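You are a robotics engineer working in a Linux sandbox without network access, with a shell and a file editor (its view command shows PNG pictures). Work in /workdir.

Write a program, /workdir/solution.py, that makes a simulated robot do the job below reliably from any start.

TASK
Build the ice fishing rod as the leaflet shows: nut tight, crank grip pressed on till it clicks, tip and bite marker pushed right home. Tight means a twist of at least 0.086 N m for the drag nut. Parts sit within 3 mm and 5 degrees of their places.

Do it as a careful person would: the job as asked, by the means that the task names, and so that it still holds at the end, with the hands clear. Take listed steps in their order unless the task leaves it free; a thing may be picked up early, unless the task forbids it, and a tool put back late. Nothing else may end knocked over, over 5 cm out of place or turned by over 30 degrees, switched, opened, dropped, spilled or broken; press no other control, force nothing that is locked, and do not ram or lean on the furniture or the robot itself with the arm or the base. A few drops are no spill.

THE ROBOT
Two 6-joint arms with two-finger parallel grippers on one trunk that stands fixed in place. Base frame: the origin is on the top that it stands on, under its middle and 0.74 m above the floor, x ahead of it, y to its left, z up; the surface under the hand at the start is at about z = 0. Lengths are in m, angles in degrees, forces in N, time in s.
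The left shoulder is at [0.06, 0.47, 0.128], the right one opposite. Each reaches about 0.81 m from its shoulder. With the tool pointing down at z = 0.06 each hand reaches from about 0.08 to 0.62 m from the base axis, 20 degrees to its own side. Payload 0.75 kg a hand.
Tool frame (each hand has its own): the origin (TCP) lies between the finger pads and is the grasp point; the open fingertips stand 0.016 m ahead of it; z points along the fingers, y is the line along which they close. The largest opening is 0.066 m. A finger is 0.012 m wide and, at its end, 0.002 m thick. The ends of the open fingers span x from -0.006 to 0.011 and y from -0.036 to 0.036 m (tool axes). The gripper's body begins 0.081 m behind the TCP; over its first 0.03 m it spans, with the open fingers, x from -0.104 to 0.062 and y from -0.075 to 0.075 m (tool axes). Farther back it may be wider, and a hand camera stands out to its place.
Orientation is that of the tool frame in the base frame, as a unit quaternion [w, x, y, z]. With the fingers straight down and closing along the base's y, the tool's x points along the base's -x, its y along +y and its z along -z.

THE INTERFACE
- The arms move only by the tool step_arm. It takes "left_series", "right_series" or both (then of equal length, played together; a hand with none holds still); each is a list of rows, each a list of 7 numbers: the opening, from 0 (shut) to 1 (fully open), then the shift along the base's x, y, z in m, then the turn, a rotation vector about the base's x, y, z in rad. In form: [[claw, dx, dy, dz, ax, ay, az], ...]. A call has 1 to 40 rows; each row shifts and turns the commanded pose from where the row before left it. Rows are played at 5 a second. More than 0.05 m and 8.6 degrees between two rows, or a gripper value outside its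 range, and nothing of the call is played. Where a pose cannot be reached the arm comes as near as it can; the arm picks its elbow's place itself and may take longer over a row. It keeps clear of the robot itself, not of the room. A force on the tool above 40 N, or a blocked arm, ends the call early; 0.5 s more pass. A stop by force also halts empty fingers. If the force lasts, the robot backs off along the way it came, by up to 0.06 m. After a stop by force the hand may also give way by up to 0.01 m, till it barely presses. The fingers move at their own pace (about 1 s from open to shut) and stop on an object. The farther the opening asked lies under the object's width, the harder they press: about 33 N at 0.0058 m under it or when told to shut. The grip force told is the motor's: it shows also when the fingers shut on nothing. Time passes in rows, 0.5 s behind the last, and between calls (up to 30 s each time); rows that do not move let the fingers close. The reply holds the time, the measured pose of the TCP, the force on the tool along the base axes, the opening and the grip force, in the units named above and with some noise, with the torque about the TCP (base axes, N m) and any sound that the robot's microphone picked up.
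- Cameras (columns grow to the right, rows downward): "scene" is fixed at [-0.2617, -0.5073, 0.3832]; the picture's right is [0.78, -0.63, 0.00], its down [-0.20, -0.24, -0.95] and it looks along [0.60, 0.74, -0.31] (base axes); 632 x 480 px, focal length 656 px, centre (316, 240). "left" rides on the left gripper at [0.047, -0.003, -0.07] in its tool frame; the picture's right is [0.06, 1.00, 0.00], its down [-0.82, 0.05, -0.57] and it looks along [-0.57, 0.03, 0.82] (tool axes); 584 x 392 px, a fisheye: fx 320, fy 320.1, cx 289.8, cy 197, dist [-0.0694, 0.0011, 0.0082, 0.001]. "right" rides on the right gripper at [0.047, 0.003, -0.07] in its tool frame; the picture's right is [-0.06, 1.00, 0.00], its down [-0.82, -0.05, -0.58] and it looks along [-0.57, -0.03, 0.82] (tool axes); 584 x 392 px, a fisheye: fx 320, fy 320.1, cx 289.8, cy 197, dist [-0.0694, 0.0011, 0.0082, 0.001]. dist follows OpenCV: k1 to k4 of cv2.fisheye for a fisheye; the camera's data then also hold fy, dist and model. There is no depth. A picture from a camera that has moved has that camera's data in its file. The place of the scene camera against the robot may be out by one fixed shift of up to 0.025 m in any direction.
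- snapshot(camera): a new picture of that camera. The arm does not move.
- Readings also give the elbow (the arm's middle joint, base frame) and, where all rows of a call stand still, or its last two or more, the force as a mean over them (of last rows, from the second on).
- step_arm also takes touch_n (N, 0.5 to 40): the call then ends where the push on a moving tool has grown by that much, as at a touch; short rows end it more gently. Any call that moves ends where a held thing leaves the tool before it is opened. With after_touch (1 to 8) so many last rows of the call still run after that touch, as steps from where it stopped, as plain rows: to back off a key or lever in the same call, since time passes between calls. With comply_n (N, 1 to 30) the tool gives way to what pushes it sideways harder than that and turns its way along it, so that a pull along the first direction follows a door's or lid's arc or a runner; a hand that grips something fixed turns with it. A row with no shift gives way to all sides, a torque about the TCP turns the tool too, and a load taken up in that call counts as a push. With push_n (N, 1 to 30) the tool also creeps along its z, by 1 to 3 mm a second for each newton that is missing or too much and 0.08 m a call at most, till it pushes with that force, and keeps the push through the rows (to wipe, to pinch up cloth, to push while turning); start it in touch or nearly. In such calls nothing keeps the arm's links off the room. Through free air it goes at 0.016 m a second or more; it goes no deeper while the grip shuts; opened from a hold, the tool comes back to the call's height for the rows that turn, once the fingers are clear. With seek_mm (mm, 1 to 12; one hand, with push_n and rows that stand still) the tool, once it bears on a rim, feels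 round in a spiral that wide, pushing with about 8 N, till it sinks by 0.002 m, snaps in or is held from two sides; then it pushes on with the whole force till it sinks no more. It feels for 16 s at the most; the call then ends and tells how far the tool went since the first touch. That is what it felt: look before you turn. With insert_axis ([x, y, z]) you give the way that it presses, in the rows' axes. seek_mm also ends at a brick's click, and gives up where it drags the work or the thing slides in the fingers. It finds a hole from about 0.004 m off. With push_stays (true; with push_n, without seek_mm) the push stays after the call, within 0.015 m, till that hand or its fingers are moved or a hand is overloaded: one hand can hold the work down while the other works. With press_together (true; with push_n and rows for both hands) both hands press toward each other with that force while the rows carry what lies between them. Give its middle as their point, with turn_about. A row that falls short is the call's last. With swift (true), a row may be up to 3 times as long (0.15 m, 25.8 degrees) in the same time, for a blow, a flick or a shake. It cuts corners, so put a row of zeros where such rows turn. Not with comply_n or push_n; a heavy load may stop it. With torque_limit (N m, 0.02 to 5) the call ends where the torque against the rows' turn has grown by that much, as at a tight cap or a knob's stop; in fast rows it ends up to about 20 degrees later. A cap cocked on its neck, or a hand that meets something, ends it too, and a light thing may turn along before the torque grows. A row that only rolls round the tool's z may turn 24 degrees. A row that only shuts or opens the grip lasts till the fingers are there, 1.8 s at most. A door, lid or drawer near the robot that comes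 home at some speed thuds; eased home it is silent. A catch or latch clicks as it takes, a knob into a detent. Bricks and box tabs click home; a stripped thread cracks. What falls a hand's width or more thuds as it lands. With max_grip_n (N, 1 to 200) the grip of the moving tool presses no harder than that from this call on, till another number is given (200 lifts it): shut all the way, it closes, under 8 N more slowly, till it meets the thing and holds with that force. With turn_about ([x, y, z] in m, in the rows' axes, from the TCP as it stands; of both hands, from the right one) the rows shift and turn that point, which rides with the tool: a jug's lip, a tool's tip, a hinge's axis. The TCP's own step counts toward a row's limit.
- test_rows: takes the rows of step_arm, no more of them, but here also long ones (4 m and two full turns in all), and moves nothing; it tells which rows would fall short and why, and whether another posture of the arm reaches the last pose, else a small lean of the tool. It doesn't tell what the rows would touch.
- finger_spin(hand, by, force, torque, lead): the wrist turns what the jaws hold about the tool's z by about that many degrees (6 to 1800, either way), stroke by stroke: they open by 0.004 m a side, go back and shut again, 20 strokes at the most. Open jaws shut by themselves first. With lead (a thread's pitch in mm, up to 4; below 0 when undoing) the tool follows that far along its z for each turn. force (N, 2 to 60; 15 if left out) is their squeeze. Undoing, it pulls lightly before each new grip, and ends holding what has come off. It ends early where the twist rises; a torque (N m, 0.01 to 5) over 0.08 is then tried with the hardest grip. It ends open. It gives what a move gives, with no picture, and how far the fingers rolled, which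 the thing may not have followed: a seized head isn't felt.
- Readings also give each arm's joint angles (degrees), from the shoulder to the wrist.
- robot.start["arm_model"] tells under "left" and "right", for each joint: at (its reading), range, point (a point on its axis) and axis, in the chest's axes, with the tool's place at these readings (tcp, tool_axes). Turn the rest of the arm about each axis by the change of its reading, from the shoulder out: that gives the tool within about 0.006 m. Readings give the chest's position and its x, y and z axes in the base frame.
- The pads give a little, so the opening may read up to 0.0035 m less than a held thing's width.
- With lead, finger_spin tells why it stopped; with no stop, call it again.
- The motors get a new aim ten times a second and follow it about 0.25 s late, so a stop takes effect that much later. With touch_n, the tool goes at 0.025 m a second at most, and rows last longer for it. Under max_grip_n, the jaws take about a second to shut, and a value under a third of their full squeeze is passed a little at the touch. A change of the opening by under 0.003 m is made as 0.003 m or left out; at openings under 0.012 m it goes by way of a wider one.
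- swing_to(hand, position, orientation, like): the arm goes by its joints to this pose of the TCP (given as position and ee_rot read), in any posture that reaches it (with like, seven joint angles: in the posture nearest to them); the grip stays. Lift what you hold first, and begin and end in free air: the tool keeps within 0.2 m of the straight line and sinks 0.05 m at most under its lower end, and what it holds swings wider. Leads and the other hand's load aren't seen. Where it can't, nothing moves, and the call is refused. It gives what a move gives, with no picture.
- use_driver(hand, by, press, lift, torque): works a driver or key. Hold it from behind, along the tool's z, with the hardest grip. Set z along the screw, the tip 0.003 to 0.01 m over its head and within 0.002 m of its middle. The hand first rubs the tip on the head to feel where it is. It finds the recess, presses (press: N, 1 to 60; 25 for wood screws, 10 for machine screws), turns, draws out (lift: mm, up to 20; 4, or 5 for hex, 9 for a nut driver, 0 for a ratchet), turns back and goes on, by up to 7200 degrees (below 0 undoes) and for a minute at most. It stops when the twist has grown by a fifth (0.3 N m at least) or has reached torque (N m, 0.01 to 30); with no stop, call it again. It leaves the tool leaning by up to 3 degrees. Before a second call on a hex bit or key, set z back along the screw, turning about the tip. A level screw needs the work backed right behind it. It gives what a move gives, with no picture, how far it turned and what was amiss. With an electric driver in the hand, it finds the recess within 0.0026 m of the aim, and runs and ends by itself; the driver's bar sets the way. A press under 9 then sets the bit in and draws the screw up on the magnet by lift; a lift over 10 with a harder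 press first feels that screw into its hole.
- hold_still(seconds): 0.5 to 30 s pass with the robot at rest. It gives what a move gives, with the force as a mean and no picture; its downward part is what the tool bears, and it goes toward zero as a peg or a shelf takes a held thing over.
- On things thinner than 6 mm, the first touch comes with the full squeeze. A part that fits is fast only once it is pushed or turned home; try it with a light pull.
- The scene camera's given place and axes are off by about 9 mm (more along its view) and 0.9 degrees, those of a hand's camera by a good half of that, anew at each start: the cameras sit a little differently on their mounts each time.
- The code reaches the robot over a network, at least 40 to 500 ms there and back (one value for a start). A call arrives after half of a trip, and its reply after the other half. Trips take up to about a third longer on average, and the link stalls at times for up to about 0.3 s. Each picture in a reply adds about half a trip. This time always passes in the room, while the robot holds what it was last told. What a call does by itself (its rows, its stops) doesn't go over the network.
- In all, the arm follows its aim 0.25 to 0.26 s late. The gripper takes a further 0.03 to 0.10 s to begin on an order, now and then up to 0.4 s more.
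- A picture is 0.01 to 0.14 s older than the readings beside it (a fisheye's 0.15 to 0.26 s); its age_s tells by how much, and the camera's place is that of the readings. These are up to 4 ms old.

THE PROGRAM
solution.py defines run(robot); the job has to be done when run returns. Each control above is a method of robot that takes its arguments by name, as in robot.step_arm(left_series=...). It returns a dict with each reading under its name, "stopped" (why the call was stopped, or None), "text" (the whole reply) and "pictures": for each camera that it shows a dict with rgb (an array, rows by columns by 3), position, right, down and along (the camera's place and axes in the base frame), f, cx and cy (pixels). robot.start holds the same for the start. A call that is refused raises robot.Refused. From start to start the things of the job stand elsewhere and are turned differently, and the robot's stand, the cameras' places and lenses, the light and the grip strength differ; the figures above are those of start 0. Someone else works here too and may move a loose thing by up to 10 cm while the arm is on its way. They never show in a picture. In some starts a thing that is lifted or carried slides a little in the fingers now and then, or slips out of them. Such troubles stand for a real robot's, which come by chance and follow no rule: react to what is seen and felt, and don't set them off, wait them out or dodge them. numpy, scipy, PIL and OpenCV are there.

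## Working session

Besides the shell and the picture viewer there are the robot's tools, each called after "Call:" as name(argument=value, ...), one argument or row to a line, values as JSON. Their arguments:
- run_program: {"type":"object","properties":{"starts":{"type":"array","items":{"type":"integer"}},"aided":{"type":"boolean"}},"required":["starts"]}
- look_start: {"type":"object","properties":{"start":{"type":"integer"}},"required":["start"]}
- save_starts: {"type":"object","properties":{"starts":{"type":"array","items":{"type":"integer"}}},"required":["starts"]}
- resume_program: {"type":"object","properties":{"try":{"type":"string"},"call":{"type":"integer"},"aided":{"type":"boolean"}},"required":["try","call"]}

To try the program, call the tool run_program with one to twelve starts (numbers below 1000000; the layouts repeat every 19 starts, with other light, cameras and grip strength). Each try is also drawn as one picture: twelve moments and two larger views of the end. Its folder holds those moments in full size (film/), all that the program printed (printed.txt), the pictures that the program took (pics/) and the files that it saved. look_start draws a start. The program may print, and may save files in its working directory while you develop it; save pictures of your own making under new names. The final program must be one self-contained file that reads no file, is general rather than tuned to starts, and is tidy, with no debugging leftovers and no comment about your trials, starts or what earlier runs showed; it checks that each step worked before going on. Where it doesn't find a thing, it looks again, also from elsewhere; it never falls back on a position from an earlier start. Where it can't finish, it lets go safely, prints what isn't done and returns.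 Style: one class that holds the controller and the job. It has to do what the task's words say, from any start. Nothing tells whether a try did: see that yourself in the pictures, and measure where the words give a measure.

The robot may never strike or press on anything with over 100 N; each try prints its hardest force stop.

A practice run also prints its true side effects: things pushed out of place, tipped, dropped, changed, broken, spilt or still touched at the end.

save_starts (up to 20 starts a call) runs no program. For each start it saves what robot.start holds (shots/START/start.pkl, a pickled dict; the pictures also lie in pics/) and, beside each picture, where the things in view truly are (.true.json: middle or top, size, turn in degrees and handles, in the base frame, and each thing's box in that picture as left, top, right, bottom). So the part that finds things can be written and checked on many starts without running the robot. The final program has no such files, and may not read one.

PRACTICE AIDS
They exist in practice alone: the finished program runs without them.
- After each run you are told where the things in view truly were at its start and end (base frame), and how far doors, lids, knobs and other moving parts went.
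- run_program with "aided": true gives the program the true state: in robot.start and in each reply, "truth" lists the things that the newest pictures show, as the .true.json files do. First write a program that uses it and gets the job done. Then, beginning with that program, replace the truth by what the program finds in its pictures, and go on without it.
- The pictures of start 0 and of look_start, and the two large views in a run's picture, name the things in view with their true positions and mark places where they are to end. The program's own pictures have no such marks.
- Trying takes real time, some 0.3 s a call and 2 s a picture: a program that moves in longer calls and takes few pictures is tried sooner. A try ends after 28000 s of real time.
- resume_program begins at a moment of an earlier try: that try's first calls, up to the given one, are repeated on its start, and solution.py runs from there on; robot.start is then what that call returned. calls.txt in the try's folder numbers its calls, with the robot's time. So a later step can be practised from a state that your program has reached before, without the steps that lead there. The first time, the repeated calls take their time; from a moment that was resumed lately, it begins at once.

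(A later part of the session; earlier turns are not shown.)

```bash
cd /workdir; sed -n 1,340p src/job.py
```

```text
    # ------------------------------------------------------------ picking up

    def lies_flat(self, part):
        """Whether a part is a washer that is off its peg."""
        return len(part.levels) == 3 and carry(part.frame, part.middle)[2] < part.levels[:2].mean()

    def grasps(self, part):
        """Tool poses that would grip a loose part, each with what speaks against it, the plainest first."""
        found, frame = [], part.frame
        if part is self.handle:
            spot, depth, yaws, sides = (-41 * MM, 0, 12 * MM), FINGER_END, yaw_of(part, frame) + np.array([0, np.pi]), [0]
        elif part.lying:
            spot, depth, yaws = part.grip_spot, part.grip_depth, [yaw_of(part, frame)]
            sides = [0, 10, -10, 20, -20, 30, -30]
        else:
            spot, depth, yaws, sides = part.grip_spot, part.grip_depth, SPINS, [0]
            depth = FINGER_END - spot[2] if self.lies_flat(part) else depth
        for yaw in yaws:
            for lean in (0, 8, -8, 16, -16, 24, -24) if part is not self.parts['nut'] else (0,):
                for side in sides:
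                    tool = pointing(carry(frame, spot), yaw, lean * DEG, side * DEG) @ offset(-part.grip_aside, 0, -depth)
                    found.append((abs(lean) / 12 + abs(side) / 25, tool))
        return sorted(found, key=lambda entry: entry[0])

    def plan_grasp(self, part, arms, grasps, suits=lambda arm, hold: 0):
        """The best arm and tool pose among the grasps; suits tells what speaks against a hold, or None."""
        best, shape = None, hand_shape(min(part.width + 14 * MM, OPENING))
        for arm in arms:
            pieces = self.obstacles(arm, part)
            for cost, tool in grasps:
                if best and cost > best[0]:
                    break
                strain = self.ease(arm, tool, shape, pieces)
                if strain is not None:
                    cost += strain + 0.15 * np.linalg.norm(turn_vector(tool[:3, :3] @ arm.frame[:3, :3].T)) + 0.3 * arm.parked
                    later = suits(arm, inverse(tool) @ part.frame) if not best or cost < best[0] else None
                    if later is not None and (not best or cost + later < best[0]):
                        best = cost + later, arm, tool
        if best is None:
            raise Mishap(f'no grasp for the {part.title} is within reach')
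        return best[1:]

    def strayed(self, part, frame, limit):
        """Whether a part has turned out to be elsewhere than at that frame, or to point another way."""
        miss = difference(part.frame, frame, part.middle)
        return np.linalg.norm(miss[:3]) > limit or np.linalg.norm(miss[3:]) > 25 * DEG

    def approach(self, part, plan):
        """Bring open fingers round a part, by a plan that gives an arm and a tool pose. Return the arm."""
        if part.frame is None:
            self.survey([part])
        for _ in range(6):
            arm, tool = plan()
            above = tool @ offset(z=-0.05) if tool[2, 2] < -0.8 else pointing(tool[:3, 3], heading(tool[:3, 0]))
            self.travel(arm, self.raised(arm, above))
            hold = inverse(tool) @ part.frame
            self.find(arm, part)
            if self.view.arm is not arm or self.strayed(part, tool @ hold, 0.025):
                continue
            again, tool = plan()
            if again is not arm:
                continue
            hold = inverse(tool) @ part.frame
            arm.grip = min(part.width + 14 * MM, OPENING)
            (self.move if tool[:3, 0] @ arm.frame[:3, 0] > 0.8 else self.travel)(arm, tool @ offset(z=-0.035))
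            self.look(arm)
            if not self.track(part) or self.strayed(part, tool @ hold, 0.015):
                continue
            tool = part.frame @ inverse(hold)
            self.move(arm, tool @ offset(z=-part.grip_above), within=MM)
            self.look(arm)
            self.track(part)
            if self.strayed(part, tool @ hold, 0.006):
                continue
            tool = part.frame @ inverse(hold)
            if self.lies_flat(part):
                self.move(arm, offset(z=2 * MM) @ tool, within=0.6 * MM)
                self.advance(arm, offset(z=-2 * MM) @ tool, -UP, 1.5 * MM)
            else:
                self.move(arm, tool, within=0.6 * MM, step=0.006)
            return arm
        raise Mishap(f'the {part.title} did not stay where it was seen')

    def has(self, arm, part):
        """Whether the shut fingers stand as far apart as that part would keep them."""
        return abs(arm.width - part.width + 2 * MM) < 4 * MM

    def grip(self, arm, part):
        self.jaws(arm, 0)
        part.touched, part.missed = True, []
        if not self.has(arm, part):
            raise Mishap(f'the fingers did not close on the {part.title}')
        arm.holds, part.hitches = part, 0
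        self.attach(part, arm, self.where(part), (1, 0.4, 1), (1.5, 3, 2))
        part.frame[1, 3] -= carry(part.frame, part.grip_spot)[1]

    def pick(self, part, plan):
        """Pick a loose part up, unless a hand has it already, and see how it lies in the hand. Return the arm."""
        if part.carrier is not None:
            return part.carrier
        arm = self.approach(part, plan)
        self.grip(arm, part)
        self.move(arm, offset(z=0.03) @ arm.frame, step=0.008)
        if not self.has(arm, part):
            raise Mishap(f'the {part.title} has slipped out')
        self.look(arm)
        self.track(part)
        return arm

    def put_down(self, arm, place):
        """Lay the held part down at that frame."""
        part, tool = arm.holds, place @ inverse(arm.holds.frame)
        tool = offset(z=max(-carry(tool, (0, 0, FINGER_END))[2], 0)) @ tool
        self.travel(arm, offset(z=0.03) @ tool)
        self.move(arm, offset(z=-0.7 * MM) @ tool, step=0.006, free=False)
        self.set_down(part, self.where(part), 4 * MM, 4 * DEG)
        self.let_go(arm, rise=0.05)
        self.find(arm, part)

    def free_spots(self, arm, part):
        """Spots on the table within an arm's easy reach, each with the room round it."""
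        pieces, side = self.obstacles(arm, part), np.sign(arm.shoulder[1])
        spots = [np.array([x, side * y + 0.03 * (1 - side), part.levels.min()])
                 for x in (0.13, 0.18, 0.23, 0.28) for y in (0.08, 0.14, 0.2, 0.26, 0.32)]
        return [(spot, gap) for spot in spots for gap in [distance_to(pieces, spot[None], limit=0.06)] if gap > 0.03]

    def put_aside(self, arm):
        """Lay the held part down wherever there is room for it."""
        part, options = arm.holds, []
        shape, pieces = self.shape_of(arm, arm.width + 8 * MM), self.obstacles(arm, part)
        for spot, gap in self.free_spots(arm, part):
            for yaw in SPINS[::3]:
                place = resting(part, spot, yaw)
                tool = offset(z=2 * MM) @ place @ inverse(part.frame)
                strain = self.ease(arm, tool, shape, pieces)
                if strain is not None:
                    options.append((strain - gap / 0.02 + abs(wrap(yaw + 90 * DEG)) * 0.2, place))
        if not options:
            raise Mishap(f'there is no room to lay the {part.title} down')
        self.put_down(arm, min(options, key=lambda entry: entry[0])[1])

    def let_go(self, arm, room=8 * MM, rise=0.03):
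        """Open the fingers and draw them back."""
        self.jaws(arm, arm.width + room)
        arm.holds = None
        self.move(arm, arm.frame @ offset(z=-rise), step=0.01)

    # ------------------------------------------------------------ the handle's place

    def rate_place(self, frame, things, fixtures):
        """What speaks against a frame of the handle: both hands are to reach it, and the whole rod needs room."""
        (x, y), yaw = frame[:2, 3], yaw_of(self.handle, frame)
        reach = max(np.hypot(*((x, y) - arm.shoulder[:2])) for arm in self.arms)
        gap = min(distance_to(things, carry(frame, self.handle.skin[::3]), limit=0.025), distance_to(fixtures, carry(frame, LANE)))
        cost = np.hypot(x - 0.22, y) / 0.05 + max(reach - 0.53, 0) / 0.01 + abs(wrap(yaw + 90 * DEG)) / (25 * DEG) - gap / 0.006
        return cost if gap > 0.008 else cost + 20

    def lay_out_handle(self, handle):
        """Put the handle where the rod can be built, unless it lies about as well already."""
        if handle.frame is None:
            self.survey([handle])
        fixtures = self.fixtures()
        things = self.pieces(handle) + fixtures
        places = [pose(rot_z(yaw * DEG), (x, y, 0)) for x in np.arange(0.15, 0.31, 0.015)
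                  for y in np.arange(-0.06, 0.1, 0.015) for yaw in range(-110, -69, 10)]
        cost, place = min(((self.rate_place(frame, things, fixtures), frame) for frame in places), key=lambda entry: entry[0])
        if handle.carrier is None and self.rate_place(handle.frame, things, fixtures) < cost + (2.0 if handle.touched else 0.7):
            return
        shape = hand_shape(handle.width + 8 * MM)

        def suits(arm, hold):
            return self.ease(arm, place @ inverse(hold), shape, self.obstacles(arm, handle))

        self.put_down(self.pick(handle, lambda: self.plan_grasp(handle, self.arms, self.grasps(handle), suits)), place)

    # ------------------------------------------------------------ fitting a part

    def plan_spin(self, arm, hold, target, width, spins=SPINS):
        """The best turn about its own axis for a held part to reach a target: the cost and the tool pose, or None."""
        shape, pieces, best = hand_shape(width), self.obstacles(arm, arm.holds), None
        for spin in spins:
            tool = target @ pose(rot_z(spin)) @ inverse(hold)
            strain = self.ease(arm, tool, shape, pieces) if tool[2, 2] < -0.5 else None
            if strain is not None and (best is None or strain + 3 * (1 + tool[2, 2]) < best[0]):
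                best = strain + 3 * (1 + tool[2, 2]), tool
        return best

    def place_of(self, part):
        return self.where(part.base) @ part.seat

    def plan_fetch(self, part, grasps, arms):
        """The best arm and grasp that let a part reach its place."""
        def suits(arm, hold):
            best = self.plan_spin(arm, hold, self.place_of(part), part.width + 6 * MM, SPINS[::2])
            return best and best[0]

        return self.plan_grasp(part, arms, grasps(part), suits)

    def fetch(self, part, grasps, arms):
        return self.pick(part, lambda: self.plan_fetch(part, grasps, arms))

    def before_mouth(self, arm, back):
        """The tool pose that holds a part so far before its mouth."""
        part = arm.holds
        best = self.plan_spin(arm, part.frame, self.place_of(part), part.width + 6 * MM)
        if best is None:
            raise Mishap(f'the {part.title} cannot be brought to its place as it is held')
        return offset(*((part.depth + back) * self.place_of(part)[:3, 2])) @ best[1]

    def tool_for(self, arm, target):
        """The tool pose that brings the held part's end and axis to the target, with the least turn."""
        held = self.where(arm.holds)
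        return pose(swing(held[:3, 2], target[:3, 2]) @ held[:3, :3], target[:3, 3]) @ inverse(arm.holds.frame)

    def line_up(self, arm):
        """Bring the held part to just before its mouth, by sight of both."""
        part, base = arm.holds, arm.holds.base
        for _ in range(4):
            self.look(arm)
            if not self.track(part):
                raise Mishap(f'the {part.title} is not seen in the hand')
            if not any([self.track(thing) for thing in (base.carrier, base) if thing is not None]):
                raise Mishap(f'the {base.title} is not where it was')
            goal = self.tool_for(arm, self.where(base) @ part.mouth @ offset(z=3 * MM))
            miss = np.linalg.norm(difference(goal, arm.frame, part.frame[:3, 3])[:3])
            self.move(arm, goal, 0.5 * MM, step=0.01)
            if miss < 3 * MM:
                return

    def shake(self, arm, way, size):
        """Rub to and fro across the way in, keeping the push."""
        across = unit(np.cross(way, arm.frame[:3, 3] - arm.shoulder))
        for side in (across, np.cross(way, across)):
            shifts = [offset(*(side * size * share)) for share in (0.5, 1, 0.5, 0, -0.5, -1, -0.5, 0)]
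            self.follow(arm, [backward(arm.shoulder, shift @ arm.frame) for shift in shifts], free=False)

    def feed(self, arm, short=0.0):
        """Feed the held part in at its mouth, to that much short of its seat."""
        part = arm.holds
        for _ in range(3):
            self.line_up(arm)
            seat = self.place_of(part)
            goal, way = self.tool_for(arm, seat @ offset(z=short)), -seat[:3, 2]
            try:
                for size in (2 * MM, 2.5 * MM, 3 * MM, 0):
                    left = self.advance(arm, goal, way)
                    print('   feed', part.title, 'left', round(left / MM, 1), 'at', (inverse(seat) @ self.where(part))[:3, 3] / MM, self.reply[arm.name + '_force'])
                    if left < part.spare:
                        return
                    if size:
                        self.shake(arm, way, size)
            except Mishap as mishap:
                print(mishap)
            self.back_out(arm)
            self.loosen(self.handle, (2, 2, 0), (0, 0, 2))
            self.loosen(part, (1, 0, 1), (0, 3, 0))
        raise Mishap(f'the {part.title} does not go on')

    def back_out(self, arm):
        """Draw the held part back along its axis till it is clear of its mouth."""
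        mouth = self.where(arm.holds.base) @ arm.holds.mouth
        inside = (mouth - self.where(arm.holds))[:3, 3] @ mouth[:3, 2]
        self.move(arm, offset(*(mouth[:3, 2] * (inside + 8 * MM))) @ arm.frame, step=0.005, free=False)

    def leave_on(self, arm):
        """Let go of the held part at its seat."""
        part = arm.holds
        spin = rot_z(heading((inverse(self.place_of(part)) @ self.where(part))[:3, 0]))
        self.let_go(arm, 6 * MM, 0.02)
        self.attach(part, part.base, self.place_of(part) @ pose(spin), np.abs(part.seat[:3, :3]) @ (1, 1, 2), (2, 2, 2))
        self.loosen(self.handle, (2, 2, 0), (0, 0, 2))

    def view_pose(self, arm, spot, side=0):
        """A tool pose from which the camera looks straight down on a spot."""
        tool = pointing((0, 0, 0.075), heading(spot - arm.shoulder) + side * 70 * DEG, -25 * DEG)
        return offset(*((spot - (tool @ arm.mount)[:3, 3]) * (1, 1, 0))) @ tool

    def sight_on_base(self, part):
        """Look in the last picture for a part anywhere between its seat and its mouth. Tell whether it is there."""
        others, fits = self.pieces(part), []
        spread = np.linalg.inv(firm(1.5 * MM, 3 * DEG, 3 * DEG, self.place_of(part)[:3, 2], 3 * MM))
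        spin = np.eye(3) if part.carrier is not part.base else rot_z(heading((inverse(part.seat) @ part.frame)[:3, 0]))
        for share in (0, 0.27, 0.54, 0.8):
            guess = self.place_of(part) @ pose(spin, (0, 0, share * part.depth))
            fits.append(fit_near(self.view, part, guess, spread, 12, others))
        found = max(fits, key=lambda found: found.score * (found.seen > 0.25))
        if found.score < 0.55 or found.seen < 0.25:
            return False
        self.attach(part, part.base, found.frame, np.abs(part.seat[:3, :3]) @ (1.5, 1.5, 3), (2, 2, 2))
        return self.track(part)

    def mounted(self, part):
        """Whether a part that has left the hand is on its base; if not, it counts as loose again."""
        if not part.touched or any(part.carrier is arm for arm in self.arms):
            return False
        arm = self.right if part.base.lying or part.seat[0, 3] > 0.03 or self.left.parked else self.left
        arm.grip = OPENING
        for side in (1, -1):
            self.travel(arm, self.view_pose(arm, carry(self.place_of(part), part.middle), side))
            self.look(arm)
            if self.track(part.base) and self.sight_on_base(part):
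                return True
        if part.carrier is not None:
            self.set_down(part, self.where(part), 0.03, 1.0)
        return False

    # ------------------------------------------------------------ the reel

    def slip_on(self, part):
        """Put a washer, the spool or the nut on the spindle."""
        if not self.mounted(part):
            arm = self.fetch(part, self.grasps, self.arms)
            self.travel(arm, self.before_mouth(arm, 0.02))
            self.loosen(self.handle, (2, 2, 0), (0, 0, 2))
            self.feed(arm, max(FINGER_END - part.frame[2, 3], 0) + 0.5 * MM)
            self.leave_on(arm)
            self.find(arm, self.handle)
            if not self.track(part):
                raise Mishap(f'the {part.title} is not seen on the spindle')
        if part is not self.parts['nut']:
            self.settle(part)

    def settle(self, part):
        """Nudge a part off the spindle's shoulder, where it hangs unless it is centred."""
        handle, arm = self.handle, self.view.arm
        for tries in range(6):
            aside, height = part.frame[:2, 3], part.frame[2, 3]
            if height < part.seat[2, 3] + 4 * MM and (height < SHOULDER - 6 * MM or np.linalg.norm(aside) < (0.55 + 0.1 * tries) * MM):
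                return
            level = (0, 0, height if height > SHOULDER + 3 * MM else max(part.seat[2, 3], SHOULDER - 1.1 * MM))
            tools = [handle.frame @ pointing(level, heading(aside) + side * 90 * DEG) for side in (-1, 1)]
            tool = min(tools, key=lambda tool: abs(backward(arm.shoulder, tool)[5] - 0.5 * arm.joints[5]))
            hold = inverse(handle.frame) @ tool @ offset(-PAD_MIDDLE, 0, -FINGER_END)
            arm.grip = min(part.width + 6 * MM, OPENING)
            self.move(arm, offset(z=0.02) @ handle.frame @ hold, MM)
            self.find(arm, handle)
            self.move(arm, offset(z=4 * MM) @ handle.frame @ hold, 0.5 * MM)
            self.advance(arm, handle.frame @ hold, -UP)
            self.jaws(arm, 0, 6)
```

```bash
cd /workdir; sed -n 341,660p src/job.py
```

```text
            self.let_go(arm, 6 * MM, 0.02)
            self.loosen(handle, (1, 1, 0), (0, 0, 1))
            self.find(arm, handle)
            if not self.sight_on_base(part):
                raise Mishap(f'the {part.title} is not seen on the spindle')
        raise Mishap(f'the {part.title} does not slide down the spindle')

    def hold_handle(self):
        """Take the cork in the left hand, leaning away from the spindle so that the right hand has room."""
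        handle, arm = self.handle, self.left
        shape, best = hand_shape(44 * MM), None
        pieces = self.obstacles(arm, handle) + [(SWEEP, handle.frame)]
        for turned in (0, np.pi):
            for lean in range(0, 50, 5):
                tool = handle.frame @ pointing((-128 * MM, 0, 13.6 * MM), turned, -lean * DEG * np.cos(turned))
                tool = tool @ offset(-PAD_MIDDLE, 0, -11 * MM)
                strain = self.ease(arm, tool, shape, pieces)
                if strain is not None and (best is None or strain + lean / 90 < best[0]):
                    best = strain + lean / 90, inverse(handle.frame) @ tool
        if best is None:
            raise Mishap('the handle cannot be held')
        arm.grip = 46 * MM
        self.travel(arm, offset(z=0.045) @ handle.frame @ best[1])
        self.find(arm, handle)
        self.move(arm, offset(z=0.02) @ handle.frame @ best[1], within=MM)
        self.move(arm, handle.frame @ best[1], within=0.7 * MM, step=0.006)
        self.jaws(arm, 0)
        if abs(arm.width - 26 * MM) > 4 * MM:
            raise Mishap('the fingers did not close on the cork')
        arm.holds = handle
        self.centre(arm)
        self.loosen(handle, (1.5, 1.5, 0.3), (0.3, 0.3, 2))

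    def release_handle(self):
        self.let_go(self.left, 16 * MM, 0.04)
        self.set_down(self.handle, self.handle.frame, 3 * MM, 2 * DEG)

    def round_nut(self, height=0.0):
        """The right hand's pose at the beginning of a stroke, with the fingertips just over the spool's pin."""
        joints = backward(self.right.shoulder, pointing(carry(self.handle.frame, (0, 0, 34.5 * MM + FINGER_END + height)), 0))
        return forward(self.right.shoulder, np.r_[joints[:5], -STROKE / 2])

    def twist(self, arm):
        """The torque against a tightening turn, as a mean of some readings."""
        readings = [self.reply[arm.name + '_torque'][2]]
        for _ in range(2):
            self.read(self.robot.hold_still(seconds=0.5))
            readings.append(self.reply[arm.name + '_torque'][2])
        return np.mean(readings)

    def tighten_nut(self):
        """Screw the nut down stroke by stroke with the right wrist, while the left hand holds the handle."""
        nut, handle, arm = self.parts['nut'], self.handle, self.right
        self.hold_handle()
        arm.grip = 40 * MM
        self.travel(arm, self.round_nut(0.05))
        self.find(arm, handle)
        self.move(arm, self.round_nut(0.016), MM)
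        running, tight = [], False
        for _ in range(14):
            self.look(arm)
            self.track(handle)
            self.track(nut)
            if np.any(np.abs(difference(self.round_nut(), arm.frame, np.zeros(3))[:3]) > np.array([1.5, 1.5, 2.5]) * MM):
                self.move(arm, self.round_nut(), 0.8 * MM, step=0.006)
                self.centre(arm)
            self.jaws(arm, 0)
            if abs(arm.width - nut.width + MM) > 3 * MM:
                raise Mishap('the fingers did not close on the nut')
            if self.roll(arm, STROKE / 2 - 25 * DEG, torque_limit=0.1):
                running.append(self.twist(arm))
            else:
                for _ in range(8):
                    self.roll(arm, arm.joints[5] + 4 * DEG)
                    twist = self.twist(arm)
                    print('    twist', round(twist, 3), np.round(running, 3), arm.joints[5] / DEG)
                    tight = twist > np.median(running or [0.03]) + 0.15
                    if tight:
                        break
            self.jaws(arm, 31 * MM)
            self.loosen(handle, (1, 1, 0.5), (0.4, 0.4, 1))
            self.loosen(nut, (0, 0, 1), (0, 0, 0))
            if tight:
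                break
            self.roll(arm, -STROKE / 2)
        self.let_go(arm, 8 * MM, 0.03)
        self.release_handle()
        self.find(arm, handle)
        self.loosen(nut, (0, 0, 1), (0, 0, 0))
        if not (tight and self.track(nut) and nut.frame[2, 3] < NUT_HOME + 2.5 * MM):
            raise Mishap('the drag nut is not down and tight')

    # ------------------------------------------------------------ the crank

    def find_pin(self, arm):
        """Look straight down on the spool and turn its frame's x toward the pin."""
        spool, handle = self.parts['spool'], self.handle
        arm.grip = OPENING
        for side in (-1, 1, 0):
            self.travel(arm, self.view_pose(arm, handle.frame[:3, 3], side))
            self.find(arm, handle)
            if self.track(spool):
                angle, clear = pin_bearing(self.view, self.where(spool), self.pieces(spool))
                if clear > 0.15:
                    spool.frame = spool.frame @ pose(rot_z(angle))
                    return
        raise Mishap("the spool's pin is not seen")

    def crank_grasp(self, frame):
        """The tool pose that takes the lying crank grip aslant from its closed end, so that it can be stood up."""
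        crank = self.parts['crank']
        return pointing(carry(frame, crank.grip_spot), yaw_of(crank, frame), 47 * DEG) @ offset(-4.5 * MM, 0, -13 * MM)

    def lay_out_crank(self, target):
        """Lay the crank grip down where, and turned so that, a hand can take it aslant and bring it to the target."""
        crank, shape, places = self.parts['crank'], hand_shape(27 * MM), []
        for arm in self.arms:
            frame = resting(crank, np.zeros(3), 0)
            fitting = self.plan_spin(arm, inverse(self.crank_grasp(frame)) @ frame, target, crank.width + 6 * MM)
            pieces = self.obstacles(arm, crank)
            for spot, gap in self.free_spots(arm, crank) if fitting else ():
                for yaw in SPINS[::2]:
                    frame = resting(crank, spot, yaw)
                    strain = self.ease(arm, self.crank_grasp(frame), shape, pieces)
                    if strain is not None:
                        places.append((fitting[0] + strain - gap / 0.06, frame))
        places = [frame for _, frame in sorted(places, key=lambda entry: entry[0])]

        def cost_of(arm, hold):
            pieces = self.obstacles(arm, crank)
            for rank, place in enumerate(places[:12]):
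                strain = self.ease(arm, place @ inverse(hold), shape, pieces)
                if strain is not None:
                    yield strain + 0.1 * rank, place

        def suits(arm, hold):
            return min((cost for cost, _ in cost_of(arm, hold)), default=None)

        arm = self.pick(crank, lambda: self.plan_grasp(crank, self.arms, self.grasps(crank), suits))
        options = list(cost_of(arm, crank.frame))
        if not options:
            raise Mishap('the crank grip cannot be laid out as it is held')
        self.put_down(arm, min(options, key=lambda entry: entry[0])[1])

    def fit_crank(self, crank):
        """Stand the crank grip on the spool's pin and press it down till it clicks."""
        if self.mounted(crank):
            arm = self.view.arm
        else:
            if crank.carrier is None:
                self.find_pin(self.right)
            if crank.carrier is None or crank.frame[2, 2] > -0.35:
                self.lay_out_crank(self.place_of(crank))
            arm = self.fetch(crank, lambda part: [(0, self.crank_grasp(part.frame))], self.arms)
            self.travel(arm, self.before_mouth(arm, 0.02))
            self.loosen(self.handle, (2, 2, 0), (0, 0, 2))
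            self.clicked = False
            self.feed(arm)
            for force in (20, 28):
                if not self.clicked:
                    print('   press', force, self.press(arm, -UP, force) / MM, self.clicked)
            self.leave_on(arm)
            self.find(arm, self.handle)
            if not self.track(crank):
                raise Mishap('the crank grip is not seen on its pin')
        if not self.clicked:
            self.press_from_above(arm, crank)

    def press_from_above(self, arm, crank):
        """Press on the crank grip's top with shut fingers."""
        tools = [pointing(carry(self.where(crank), (0, 0, CRANK_LENGTH)), yaw) @ offset(-PAD_MIDDLE, 0, -FINGER_END) for yaw in SPINS]
        tool = min(tools, key=lambda tool: abs(backward(arm.shoulder, tool)[5]))
        self.travel(arm, offset(z=0.015) @ tool)
        self.jaws(arm, 0)
        self.move(arm, offset(z=2 * MM) @ tool, 0.6 * MM)
        self.press(arm, -UP, 28)
        self.move(arm, offset(z=0.02) @ arm.frame, free=False)
        if not self.clicked:
            raise Mishap('the crank grip has not clicked')

    # ------------------------------------------------------------ the tip and the marker

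    def sight_tip(self):
        """Look at the tip's thin end from both sides with the right hand."""
        tip, arm = self.parts['tip'], self.right
        self.loosen(tip, (0, 0, 0), (0.5, 0.5, 0.5))
        for side in (-1, 1):
            end = self.where(tip) @ offset(z=TIP_LENGTH)
            above = pointing(end[:3, 3], heading(end[:3, 2])) @ offset(-0.055, side * 0.025, -0.04)
            (self.move if side > 0 else self.travel)(arm, above)
            self.look(arm)
            if not self.track(tip):
                raise Mishap('the tip is not where it was')

    def push_home(self, part):
        """Push the part in the right hand against the handle in the left one. Return how far it is from its seat."""
        way, seat = -self.place_of(part)[:3, 2], inverse(self.left.frame) @ self.place_of(part)
        left = np.inf
        for force in (6, 11, 16, 16, 16, 16, 16, 16):
            self.squeeze(force * way)
            before, left = left, (inverse(self.left.frame @ seat) @ self.where(part))[2, 3]
            print('   push', force, round(left / MM, 1), self.reply['right_force'], self.reply['left_force'])
            if left < -4 * MM or force > 15 and before - left < 0.4 * MM:
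                break
        self.squeeze(0 * way)
        self.handle.frame = self.left.frame @ seat @ inverse(self.place_of(part)) @ self.handle.frame
        return left

    def push_on(self, part):
        """Push the tip into the socket, or the marker onto the tip, while the left hand holds the handle."""
        arm = self.right
        if self.mounted(part):
            self.hold_handle()
            self.regrip(arm, part)
        else:
            self.fetch(part, self.grasps, [arm])
            self.travel(arm, self.raised(arm, self.before_mouth(arm, 0.045)))
            self.hold_handle()
            if part.base is not self.handle:
                self.sight_tip()
            self.travel(arm, self.before_mouth(arm, 0.013))
            self.feed(arm)
        left = self.push_home(part)
        self.leave_on(arm)
        self.look(arm)
        seen = self.track(part.base) and self.track(part)
        self.release_handle()
        if not seen or abs(left) > 4 * MM or self.misfit(part) > 2 * MM:
            raise Mishap(f'the {part.title} is not home')

    def regrip(self, arm, part):
        """Take hold of the tip or the marker where it sits on the rod."""
        arm.grip = part.width + 14 * MM
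        for height in (0.03, 0.012, 0):
            frame = self.where(part)
            tool = pointing(carry(frame, part.grip_spot), heading(frame[:3, 2])) @ offset(-part.grip_aside, 0, -part.grip_depth - height)
            (self.travel if height > 0.02 else self.move)(arm, tool)
            self.move(arm, tool, 0.7 * MM)
            self.look(arm)
            self.track(part.base)
            self.track(part)
        self.grip(arm, part)

    # ------------------------------------------------------------ the job

    def misfit(self, part):
        """How far a mounted part stands out of its seat."""
        return (inverse(part.seat) @ part.frame)[2, 3]

    def fit_nut(self, nut):
        self.slip_on(nut)
        self.tighten_nut()

    def recover(self):
        """After a mishap, take note of what has left the fingers, free the handle and rise."""
        self.read(self.robot.hold_still(seconds=1.0))
        for arm in (self.right, self.left):
            part = arm.holds
            if part is not None and part.carrier is None:
                self.release_handle()
            elif part is not None and not self.has(arm, part):
                self.set_down(part, self.where(part), 0.03, 1.0)
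                arm.holds = None
            if arm.holds is None and arm.grip < arm.width + MM:
                self.jaws(arm, arm.width + 10 * MM)
            self.move(arm, self.raised(arm, arm.frame), step=0.01, free=False)
        for arm in self.arms:
            if arm.holds:
                arm.holds.hitches += 1
                if arm.holds.hitches > 1:
                    self.put_aside(arm)
        if self.handle.carrier is None and self.handle.frame is not None:
            arm = min(self.arms, key=lambda arm: (arm.holds is None, arm.parked))
            self.travel(arm, self.raised(arm, offset(z=0.04) @ self.view_pose(arm, self.handle.frame[:3, 3])))
            self.loosen(self.handle, (5, 5, 0), (0, 0, 5))
            self.find(arm, self.handle)

    def attempt(self, step, *arguments):
        """Try a step till it works. Tell whether it did."""
        for tries in range(ATTEMPTS):
            try:
                if tries:
                    self.recover()
                step(*arguments)
                return True
            except (Mishap, self.robot.Refused) as mishap:
                print('trouble:', mishap)
        return False

    def take_step(self, step, part):
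        if part is not self.handle and not any(arm.holds for arm in self.arms):
            self.lay_out_handle(self.handle)
        step(part)

    def clear_hands(self):
        for arm in self.arms:
            if arm.holds:
                self.put_aside(arm)
            self.park(arm)

    def build(self):
        """Take the leaflet's steps in their order, then clear the hands and tell what is left undone."""
        steps = {'handle': self.lay_out_handle, 'cork': self.slip_on, 'spool': self.slip_on, 'brass': self.slip_on,
                 'nut': self.fit_nut, 'crank': self.fit_crank, 'tip': self.push_on, 'marker': self.push_on}
        undone = list(steps)
        self.attempt(self.survey, list(self.parts.values()))
        while undone and self.attempt(self.take_step, steps[undone[0]], self.parts[undone[0]]):
            undone.pop(0)
        if undone:
            self.attempt(self.recover)
        self.attempt(self.clear_hands)
        print('Not done: ' + ', '.join(self.parts[name].title for name in undone) if undone else 'The rod is built.')


def run(robot):
    RodBuilder(robot).build()
```

```bash
cd /workdir; cat src/kin.py src/parts.py
```

```text
# ---------------------------------------------------------------- the arms' kinematics

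UPPER_ARM, FOREARM, WRIST_TO_TCP = 0.3059, 0.3, 0.1997
JOINT_LOW = np.array([-170, -88, 14, -170, 14, -170]) * DEG
JOINT_HIGH = np.array([170, 78, 160, 170, 120, 168]) * DEG
STIFFNESS = np.array([140, 400, 550, 60, 250, 16])
LEAST_RETURN = np.array([0.025, 0.07, 0.05, 0.08, 0.08, 0.3]) * DEG
ZERO_SPREAD = np.array([1.0, 0.7, 0.8, 2.5, 2.0, 2.5]) * DEG
SAG_SPREAD = np.array([0.15, 0.2, 0.2, 0.3, 0.3, 0.3]) * DEG


def forward(shoulder, joints):
    upper = rot_z(joints[0]) @ rot_y(joints[1])
    fore = upper @ rot_y(joints[2])
    tool = fore @ rot_z(joints[3]) @ rot_y(joints[4]) @ rot_z(joints[5])
    return pose(tool, shoulder + UPPER_ARM * upper[:, 2] + FOREARM * fore[:, 2] + WRIST_TO_TCP * tool[:, 2])


def backward(shoulder, tool):
    """The joint angles for a tool pose, with the elbow up."""
    wrist = tool[:3, 3] - WRIST_TO_TCP * tool[:3, 2] - shoulder
    bend = np.arccos(np.clip((wrist @ wrist - UPPER_ARM ** 2 - FOREARM ** 2) / (2 * UPPER_ARM * FOREARM), -1, 1))
    lift = np.arctan2(np.hypot(*wrist[:2]), wrist[2]) - np.arctan2(FOREARM * np.sin(bend), UPPER_ARM + FOREARM * np.cos(bend))
    rest = (rot_z(heading(wrist)) @ rot_y(lift + bend)).T @ tool[:3, :3]
    return np.array([heading(wrist), lift, bend, np.arctan2(rest[1, 2], rest[0, 2]),
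                     np.arccos(np.clip(rest[2, 2], -1, 1)), np.arctan2(rest[2, 1], -rest[2, 0])])


def jacobian(shoulder, joints, point):
    """How a point that rides with the tool shifts, and how the tool turns, with each joint."""
    tool = forward(shoulder, joints)
    local = carry(inverse(tool), point)
    return np.array([difference(forward(shoulder, joints + 1e-5 * e), tool, local) for e in np.eye(6)]).T / 1e-5


def slack(joints):
    """How far the joints stay from their limits."""
    return min((joints - JOINT_LOW).min(), (JOINT_HIGH - joints).min())


def friction(joints):
    """How far each joint trails its aim when it moves."""
    reach = UPPER_ARM * np.sin(joints[1]) + FOREARM * np.sin(joints[1] + joints[2])
    return np.array([0.17, 0.28 + 1.85 * reach, 0.5, 0.1, 0.24, 0.2]) * DEG


def straight(shoulder, start, goal, step):
    """Joint angles along a straight line between two tool poses, turning as the joints would."""
    first, last = backward(shoulder, start), backward(shoulder, goal)
    count = int(max(np.linalg.norm(goal[:3, 3] - start[:3, 3]) / step, np.abs(last - first).max() / (8 * DEG))) + 1
    path = []
    for share in np.arange(1, count + 1) / count:
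        even = first + share * (last - first)
        joints = backward(shoulder, pose(forward(shoulder, even)[:3, :3], start[:3, 3] + share * (goal - start)[:3, 3]))
        path.append(joints if slack(joints) > -4 * DEG and np.abs(joints - even).max() < 50 * DEG else even)
    return path


# ---------------------------------------------------------------- the parts

LYING = pose(rot_y(90 * DEG))
ROD_AXIS = offset(z=13.6 * MM) @ LYING
SHOULDER, SPINDLE_TOP, SOCKET_MOUTH = 25.5 * MM, 40.5 * MM, 84.3 * MM
PIN_RADIUS, PIN_TOP, SPOOL_TOP = 22.6 * MM, 24 * MM, 13 * MM
CRANK_LENGTH, TIP_LENGTH = 25 * MM, 200 * MM
JOINTS = {  # the part that takes it, the frame of the mouth on that part, how deep it goes, how much is left to a push
    'cork': ('handle', offset(z=SPINDLE_TOP), 32.5 * MM, 10 * MM),
    'spool': ('handle', offset(z=SPINDLE_TOP), 29.5 * MM, 4 * MM),
    'brass': ('handle', offset(z=SPINDLE_TOP), 16.1 * MM, 2 * MM),
    'nut': ('handle', offset(z=SPINDLE_TOP), 7.5 * MM, 2 * MM),
    'crank': ('spool', offset(x=PIN_RADIUS, z=PIN_TOP), 10 * MM, 4.5 * MM),
    'tip': ('handle', offset(x=SOCKET_MOUTH) @ ROD_AXIS, 31 * MM, 20 * MM),
    'marker': ('tip', offset(z=TIP_LENGTH), 18 * MM, 11 * MM)}
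REACHES = (10, 7, 5, 3, 2, 2)
SPINS = np.arange(0, 360, 15) * DEG
POST, FOOT = lathe(None, [(0, 52), (400, 52)], sides=12), lathe(None, [(0, 112), (60, 112)], sides=16)
BOARD, TIP_REST = block(None, (-115, -30, 0), (85, 30, 8)), block(None, (-7, -62, 0), (183, 18, 8))
SURVEY_POSES = [(0.17, 0.22, -12), (0.27, 0.26, 0), (0.33, 0.26, 8), (0.17, -0.14, -12), (0.3, -0.14, 4),
                (0.2, -0.32, -12), (0.24, 0.05, -8), (0.3, 0.42, 0), (0.38, 0.36, 10), (0.33, -0.3, 8)]


def make_part(title, solids, middle, colour, area, levels, lying=False, width=0.0, grip=(0, 0, 0, 0), tilt=1, least=0.6):
    """A part: its shape, and for finding it its main colour, that colour's area and its middle's heights at rest."""
    return Record(title=title, solids=solids, middle=np.array(middle) * MM, colour=colour, area=area * MM * MM,
                  levels=np.array(levels) * MM, lying=lying, width=width * MM, skin=skin(solids),
                  grip_spot=np.array([0, 0, grip[0]]) * MM, grip_depth=grip[1] * MM, grip_aside=grip[2] * MM,
                  grip_above=grip[3] * MM, tilt=tilt, least=least, laid_out=2 if colour in ('black', 'white') else 1,
                  frame=None, carrier=None, home=None, touched=False, merit=0.0, missed=[], hitches=0)


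def make_parts():
    """All parts, each with z along its own axis and the origin at the end that goes on first."""
    def face(colour, height, radius):
        return lathe(colour, [(height - 0.05, radius), (height + 0.05, radius)], sides=24)

    handle = [lathe('green', [(0, 35), (6, 35), (7.1, 33.9)], sides=48),
              block('green', (31.1, -10.6, -0.5), (52.3, 10.6, 24.7), 2.2),
              block('green', (-50.2, -11.9, -0.5), (-32.2, 11.9, 25.5), 2.2),
              lathe('green', [(50, 9.55), (83.7, 9.55), (84.3, 9)], ROD_AXIS),
              lathe('cork', [(-150.3, 11.4), (-144.7, 13.6), (-100, 14.1), (-49.7, 12.3)], ROD_AXIS),
              lathe(None, [(7, 4), (25.5, 4), (39, 3.2), (40.5, 2)], sides=12)]
    spool = [lathe('red', [(11.8, 29.3), (13, 29.3)], sides=48), lathe('red', [(0, 29.3), (1.3, 29.3)], sides=48),
             lathe('line', [(1.3, 27.3), (11.8, 27.3)]), face('hole', 13, 4.27)]
    nut = [lathe('black', [(4, 12.55), (12.7, 12.55), (14, 11.2)]), lathe(None, [(0, 7), (4, 7)], sides=12),
           face('brass', 14, 5.45)]
    tip = [lathe('black', [(0, 2.4), (1.3, 3.95), (30.5, 3.95)]), lathe('black', [(30.2, 6.8), (55.2, 6.8), (60, 3.4)]),
           lathe('yellow', [(59.5, 2.26), (199, 1.8), (200.5, 1)], sides=16)]
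    marker = [lathe('orange', [(0, 5.45), (24.1, 5.45), (27, 3)]), lathe(None, [(27, 1.3), (51, 1.3)], sides=8),
              lathe('red', [(50.9, 1.9), (52.4, 3.4), (56.2, 3.4), (57.7, 1.9)], sides=16)]
    crank = [lathe('white', [(0, 6.02), (22.1, 6.5), (25, 5.25)]), face('end', 25, 5.25)]
    cork = [lathe('cork', [(0, 15.95), (3, 15.95)]), face('hole', 3, 4.7)]
    brass = [lathe('brass', [(0, 10.8), (2, 10.8)]), face('hole', 2, 4.85)]
    parts = {
        'handle': make_part('handle', handle, (8, 0, 12), 'green', 5200, [12], False, 23.8, (0, 16, 3, 16), 0.3),
        'cork': make_part('cork washer', cork, (0, 0, 1.5), 'cork', 760, [19.5, 9.5, 1.5], False, 32, (1.5, 12.5, 3, 8), 1.5, 0.72),
        'spool': make_part('spool', spool, (0, 0, 11), 'red', 2700, [11], False, 58, (4, 16, 3, 13), 0.3),
        'brass': make_part('brass washer', brass, (0, 0, 1), 'brass', 320, [19, 9, 1], False, 22, (1, 13, 3, 8), 1.5),
        'nut': make_part('drag nut', nut, (0, 0, 10), 'black', 520, [10, 18], False, 25, (8, 16, 0, 10), 1),
        'crank': make_part('crank grip', crank, (0, 0, 12.5), 'white', 300, [6.5, 14.5], True, 13, (14, 12, 3, 12), 5, 0.45),
        'tip': make_part('tip', tip, (0, 0, 45), 'yellow', 620, [20, 6], True, 14, (44, 11, 3, 14), 0.5),
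        'marker': make_part('bite marker', marker, (0, 0, 13), 'orange', 290, [20, 5.5], True, 11, (17, 12, 3, 12), 2)}
    for name, (base, mouth, depth, spare) in JOINTS.items():
        vars(parts[name]).update(base=parts[base], mouth=mouth, depth=depth, spare=spare, seat=mouth @ offset(z=-depth))
    return parts


def resting(part, spot, yaw):
    """The frame of a part that rests level with its middle at that spot."""
    rotation = rot_z(yaw) @ (LYING[:3, :3] if part.lying else np.eye(3))
    return pose(rotation, spot - rotation @ part.middle)


def yaw_of(part, frame):
    return heading(frame[:3, 2 if part.lying else 0])


def colour_map(view, colour):
    """How much each pixel looks like that colour, from 0 to 1; white counts where it outshines its surroundings."""
    if colour not in view.maps:
        tone = tones(view.rgb)
        view.maps[colour] = np.exp(-0.25 * unlike(colour, tone) ** 2)
        if colour == 'white':
            light = cv2.GaussianBlur(tone[..., 0] + 2 * tone[..., 2], (0, 0), 1)
            stride = int(np.clip(2 / view.pose[2, 3], 4, 22))
            around = cv2.resize(percentile_filter(light[::stride, ::stride], 70, 13), light.shape[::-1])
            view.maps[colour] = np.clip((light - around) / 0.2, 0, 1) * (unlike(colour, tone) < 2)
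    return view.maps[colour].astype(np.float32)


def slide(view, part, frame, span, others=()):
    """Move a frame across the line of sight to where its outline fits the picture's borders best."""
    marks = outline(view, part.solids, frame, others, 120)
    if len(marks.points) < 10:
        return frame
    steps = np.linspace(-span, span, 31)
    shifts = np.stack(np.meshgrid(steps, steps), -1).reshape(-1, 2)
    pixels, gap = marks.pixels[:, None] + shifts, max(2, span / 20) * marks.normals[:, None]
    inner, outer = sample(view.rgb, pixels - gap), sample(view.rgb, pixels + gap)
    clear, _ = clearness(marks, inner, outer, (outer - inner) / 6)
    total = np.mean(clear * sample(view.free, pixels), 0) - 0.1 * np.linalg.norm(shifts, axis=1) / span
    middle = carry(frame, marks.points).mean(0)
    ray = to_rays(view, to_pixels(view, middle) + shifts[np.argmax(total)])
    return offset(*(view.pose[:3, 3] + ray * np.linalg.norm(middle - view.pose[:3, 3]) - middle)) @ frame


def blob_guesses(view, part):
    """Frames in which the part might rest, from patches of its colour that have about its size."""
    mask = ((colour_map(view, part.colour) > 0.45) * view.free).astype(np.uint8)
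    count, labels, stats, _ = cv2.connectedComponentsWithStats(cv2.morphologyEx(mask, cv2.MORPH_CLOSE, np.ones((3, 3))))
    eye, found = view.pose[:3, 3], []
    for label in np.flatnonzero(stats[1:, cv2.CC_STAT_AREA] > 25) + 1:
        spots = to_level(view, np.argwhere(labels == label)[:, ::-1], part.levels[0])
        centre = spots.mean(0)
        distance = np.linalg.norm(centre - eye)
        size = len(spots) * (distance / view.focal[0]) ** 2 * np.sqrt(distance / abs(eye[2] - centre[2])) / part.area
        if not (0.25 < size < 2.5 and distance < min(0.55, 1.8 * eye[2])):
            continue
        way = np.append(np.linalg.eigh(np.cov(spots[:, :2].T))[1][:, 1], 0)
        if part.colour == 'yellow':
            guesses = [resting(part, centre + side * way * shift, heading(side * way)) for side in (1, -1)
                       for along in [(spots - centre) @ way * side] for shift in (along.min() - 0.015, along.max() - 0.155)]
        else:
            sides = (1, -1) if part.lying or part.colour == 'green' else (1,)
            guesses = [resting(part, centre, heading(side * way)) for side in sides]
        found.append((abs(np.log(size)), guesses))
    return [guess for _, guesses in sorted(found, key=lambda entry: entry[0])[:6] for guess in guesses]


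def fit_near(view, part, expected, spread, span, others, pivot=None):
    """The best fit from several first guesses round the expected frame; a held part may have swung on its pivot."""
    def rating(found):
        drift = difference(found.frame, expected, part.middle)
        return found.score * (found.seen > 0.25) - 0.08 * np.log1p(drift @ firmness @ drift / 4)

    slid, firmness = slide(view, part, expected, span, others), np.linalg.inv(spread)
    fits = [fit(view, part, guess, expected, firmness, others, reaches)
            for guess, reaches in ((slid, REACHES), (slid, REACHES[3:]), (expected, REACHES[2:]))]
    if max(found.score for found in fits) < 0.75:
        swings = [np.zeros(3)] if pivot is None else [pivot * angle * DEG for angle in (0, -24, -10, 10, 24)]
        for swung in swings:
            guess = change(expected, np.r_[0, 0, 0, swung], carry(expected, part.grip_spot))
            guess = slide(view, part, guess, span + 25, others)
            fits += [fit(view, part, guess, expected, firmness / 10, others, reaches) for reaches in ((14, *REACHES), REACHES[2:])]
    return max(fits, key=rating)


def fit_resting(view, part, guess, span, others=()):
    """Fit a part that lies about level, starting near the guess."""
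    frame = slide(view, part, guess, span, others)
    prior = resting(part, carry(frame, part.middle), yaw_of(part, frame))
    firmness = firm(0.015, 2 * DEG, 15 * DEG, rise=0.006)
    found = max((fit(view, part, prior, prior, firmness, others, reaches) for reaches in (REACHES, REACHES[3:])),
                key=lambda found: found.score)
    height = carry(found.frame, part.middle)[2]
    distance = np.linalg.norm(found.frame[:3, 3] - view.pose[:3, 3])
    if np.abs(height - part.levels).min() > 0.012 + 0.05 * distance:
        found.score = 0.0
    found.merit = merit(view, part, found) if found.score else 0.0
    return found


def merit(view, part, found):
    """How surely a fit is that part, with nothing else to go by: all its colours seen, bordered and filled."""
    marks, shares = found.marks, []
    for colour in {piece.colour for piece in part.solids} & set(PALETTE):
        own = marks.inside == colour
        if own.sum() < 3:
            return 0.0
        shares.append(found.support[own].mean() * min(1.0, 0.35 + own.sum() / np.sum(marks.wanted == colour)))
    own = marks.inside == part.colour
    fill = 2 * sample(colour_map(view, part.colour), (marks.pixels[own] - 2 * marks.normals[own])[None]).mean()
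    if part.colour == 'white':
        fill = (outshines(view, found.frame) - 0.03) / 0.08 * (found.seen > 0.8)
    return np.sqrt(min(shares) * np.mean(shares)) * np.clip(fill, 0, 1)


def lightness(view, points):
    return tones(sample(view.rgb, to_pixels(view, np.asarray(points))[None])[0])[:, 0]


def outshines(view, crank):
    """By how much the lying crank grip is brighter than what lies beside it and beyond its ends, at the least."""
    middle, along = carry(crank, (0, 0, CRANK_LENGTH / 2)), crank[:3, 2]
    across, spread = unit(np.cross(along, middle - view.pose[:3, 3])), np.linspace(-1, 1, 9)[:, None] * MM
    own = np.percentile(lightness(view, np.vstack([middle + 9 * spread * along + k * MM * across for k in (-3, 0, 3)])), 70)
    sides = [middle + 10 * spread * along + side * 9 * MM * across for side in (-1, 1)]
    sides += [middle + 4 * spread * across + side * 17.5 * MM * along for side in (-1, 1)]
    return own - max(lightness(view, points).mean() for points in sides)


def wrong_way_round(view, crank):
    """Whether the crank grip shows its hole at the end taken to be closed, or its seam nearer to that end."""
    eye = carry(inverse(crank), view.pose[:3, 3])
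    if unit(eye)[2] > 0.8:
        ring = np.array([(np.cos(angle), np.sin(angle), 0) for angle in SPINS]) * MM
        inner, outer = (lightness(view, carry(crank, radius * ring + (0, 0, CRANK_LENGTH))) for radius in (1.3, 3.6))
        print('    hole', np.median(outer) - np.median(inner), np.median(outer) - np.percentile(inner, 20))
        return np.median(outer) - np.percentile(inner, 20) > 0.15
    heights, angles = np.arange(8, 17.01, 0.25) * MM, heading(eye) + np.linspace(-0.8, 0.8, 11)
    points = [(6.25 * MM * np.cos(angle), 6.25 * MM * np.sin(angle), z) for z in heights for angle in angles]
    light = lightness(view, carry(crank, points)).reshape(len(heights), -1).mean(1)
    dips = np.minimum(light[:-12], light[12:]) - light[6:-6]
    print('    seam', heights[6 + np.argmax(dips)] / MM, round(dips.max(), 3))
    return np.linalg.norm(eye) < 0.22 and dips.max() > 0.015 and heights[6 + np.argmax(dips)] > 12.6 * MM


def pin_bearing(view, spool, others):
    """The angle about the spool's axis at which its pin stands out against its face, and how clearly."""
    angles = np.arange(0, 360, 0.5) * DEG
    across = np.array([-1.2, 0, 1.2, -3.4, -2.8, 2.8, 3.4]) * MM
    stick = np.array([(PIN_RADIUS, y, z) for y in across for z in np.linspace(SPOOL_TOP + 3 * MM, PIN_TOP - 0.5 * MM, 6)])
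    pixels = to_pixels(view, carry(spool, np.array([stick @ rot_z(angle).T for angle in angles])))
    eye, rays = view.pose[:3, 3], to_rays(view, pixels.reshape(-1, 2))
    face = lathe(None, [(12.9, 28.3), (13, 28.3)])
    valid = (first_hit(eye, rays, [(face, spool)] + others)[0] == 0).reshape(pixels.shape[:2]) * sample(view.free, pixels)
    tone = tones(sample(view.rgb, pixels)).reshape(len(angles), len(across), -1, 3)
    valid = valid.reshape(tone.shape[:3])
    beside = np.sum(tone[:, 3:] * valid[:, 3:, :, None], (1, 2)) / (valid[:, 3:].sum((1, 2))[:, None] + 1e-6)
    odd = np.linalg.norm((tone - beside[:, None, None]) * (0.6, 1, 0.5), axis=-1) * valid
    score = odd[:, :3].sum((1, 2)) / 18 - odd[:, 3:].sum((1, 2)) / (valid[:, 3:].sum((1, 2)) + 1e-6)
    score *= valid[:, 3:].mean((1, 2)) > 0.4
    apart = wrap(angles - angles[np.argmax(score)])
    peak = np.maximum(score - 0.5 * score.max(), 0) * (np.abs(apart) < 8 * DEG)
    return angles[np.argmax(score)] + peak @ apart / (peak.sum() + 1e-9), score.max() - score[np.abs(apart) > 15 * DEG].max()
```

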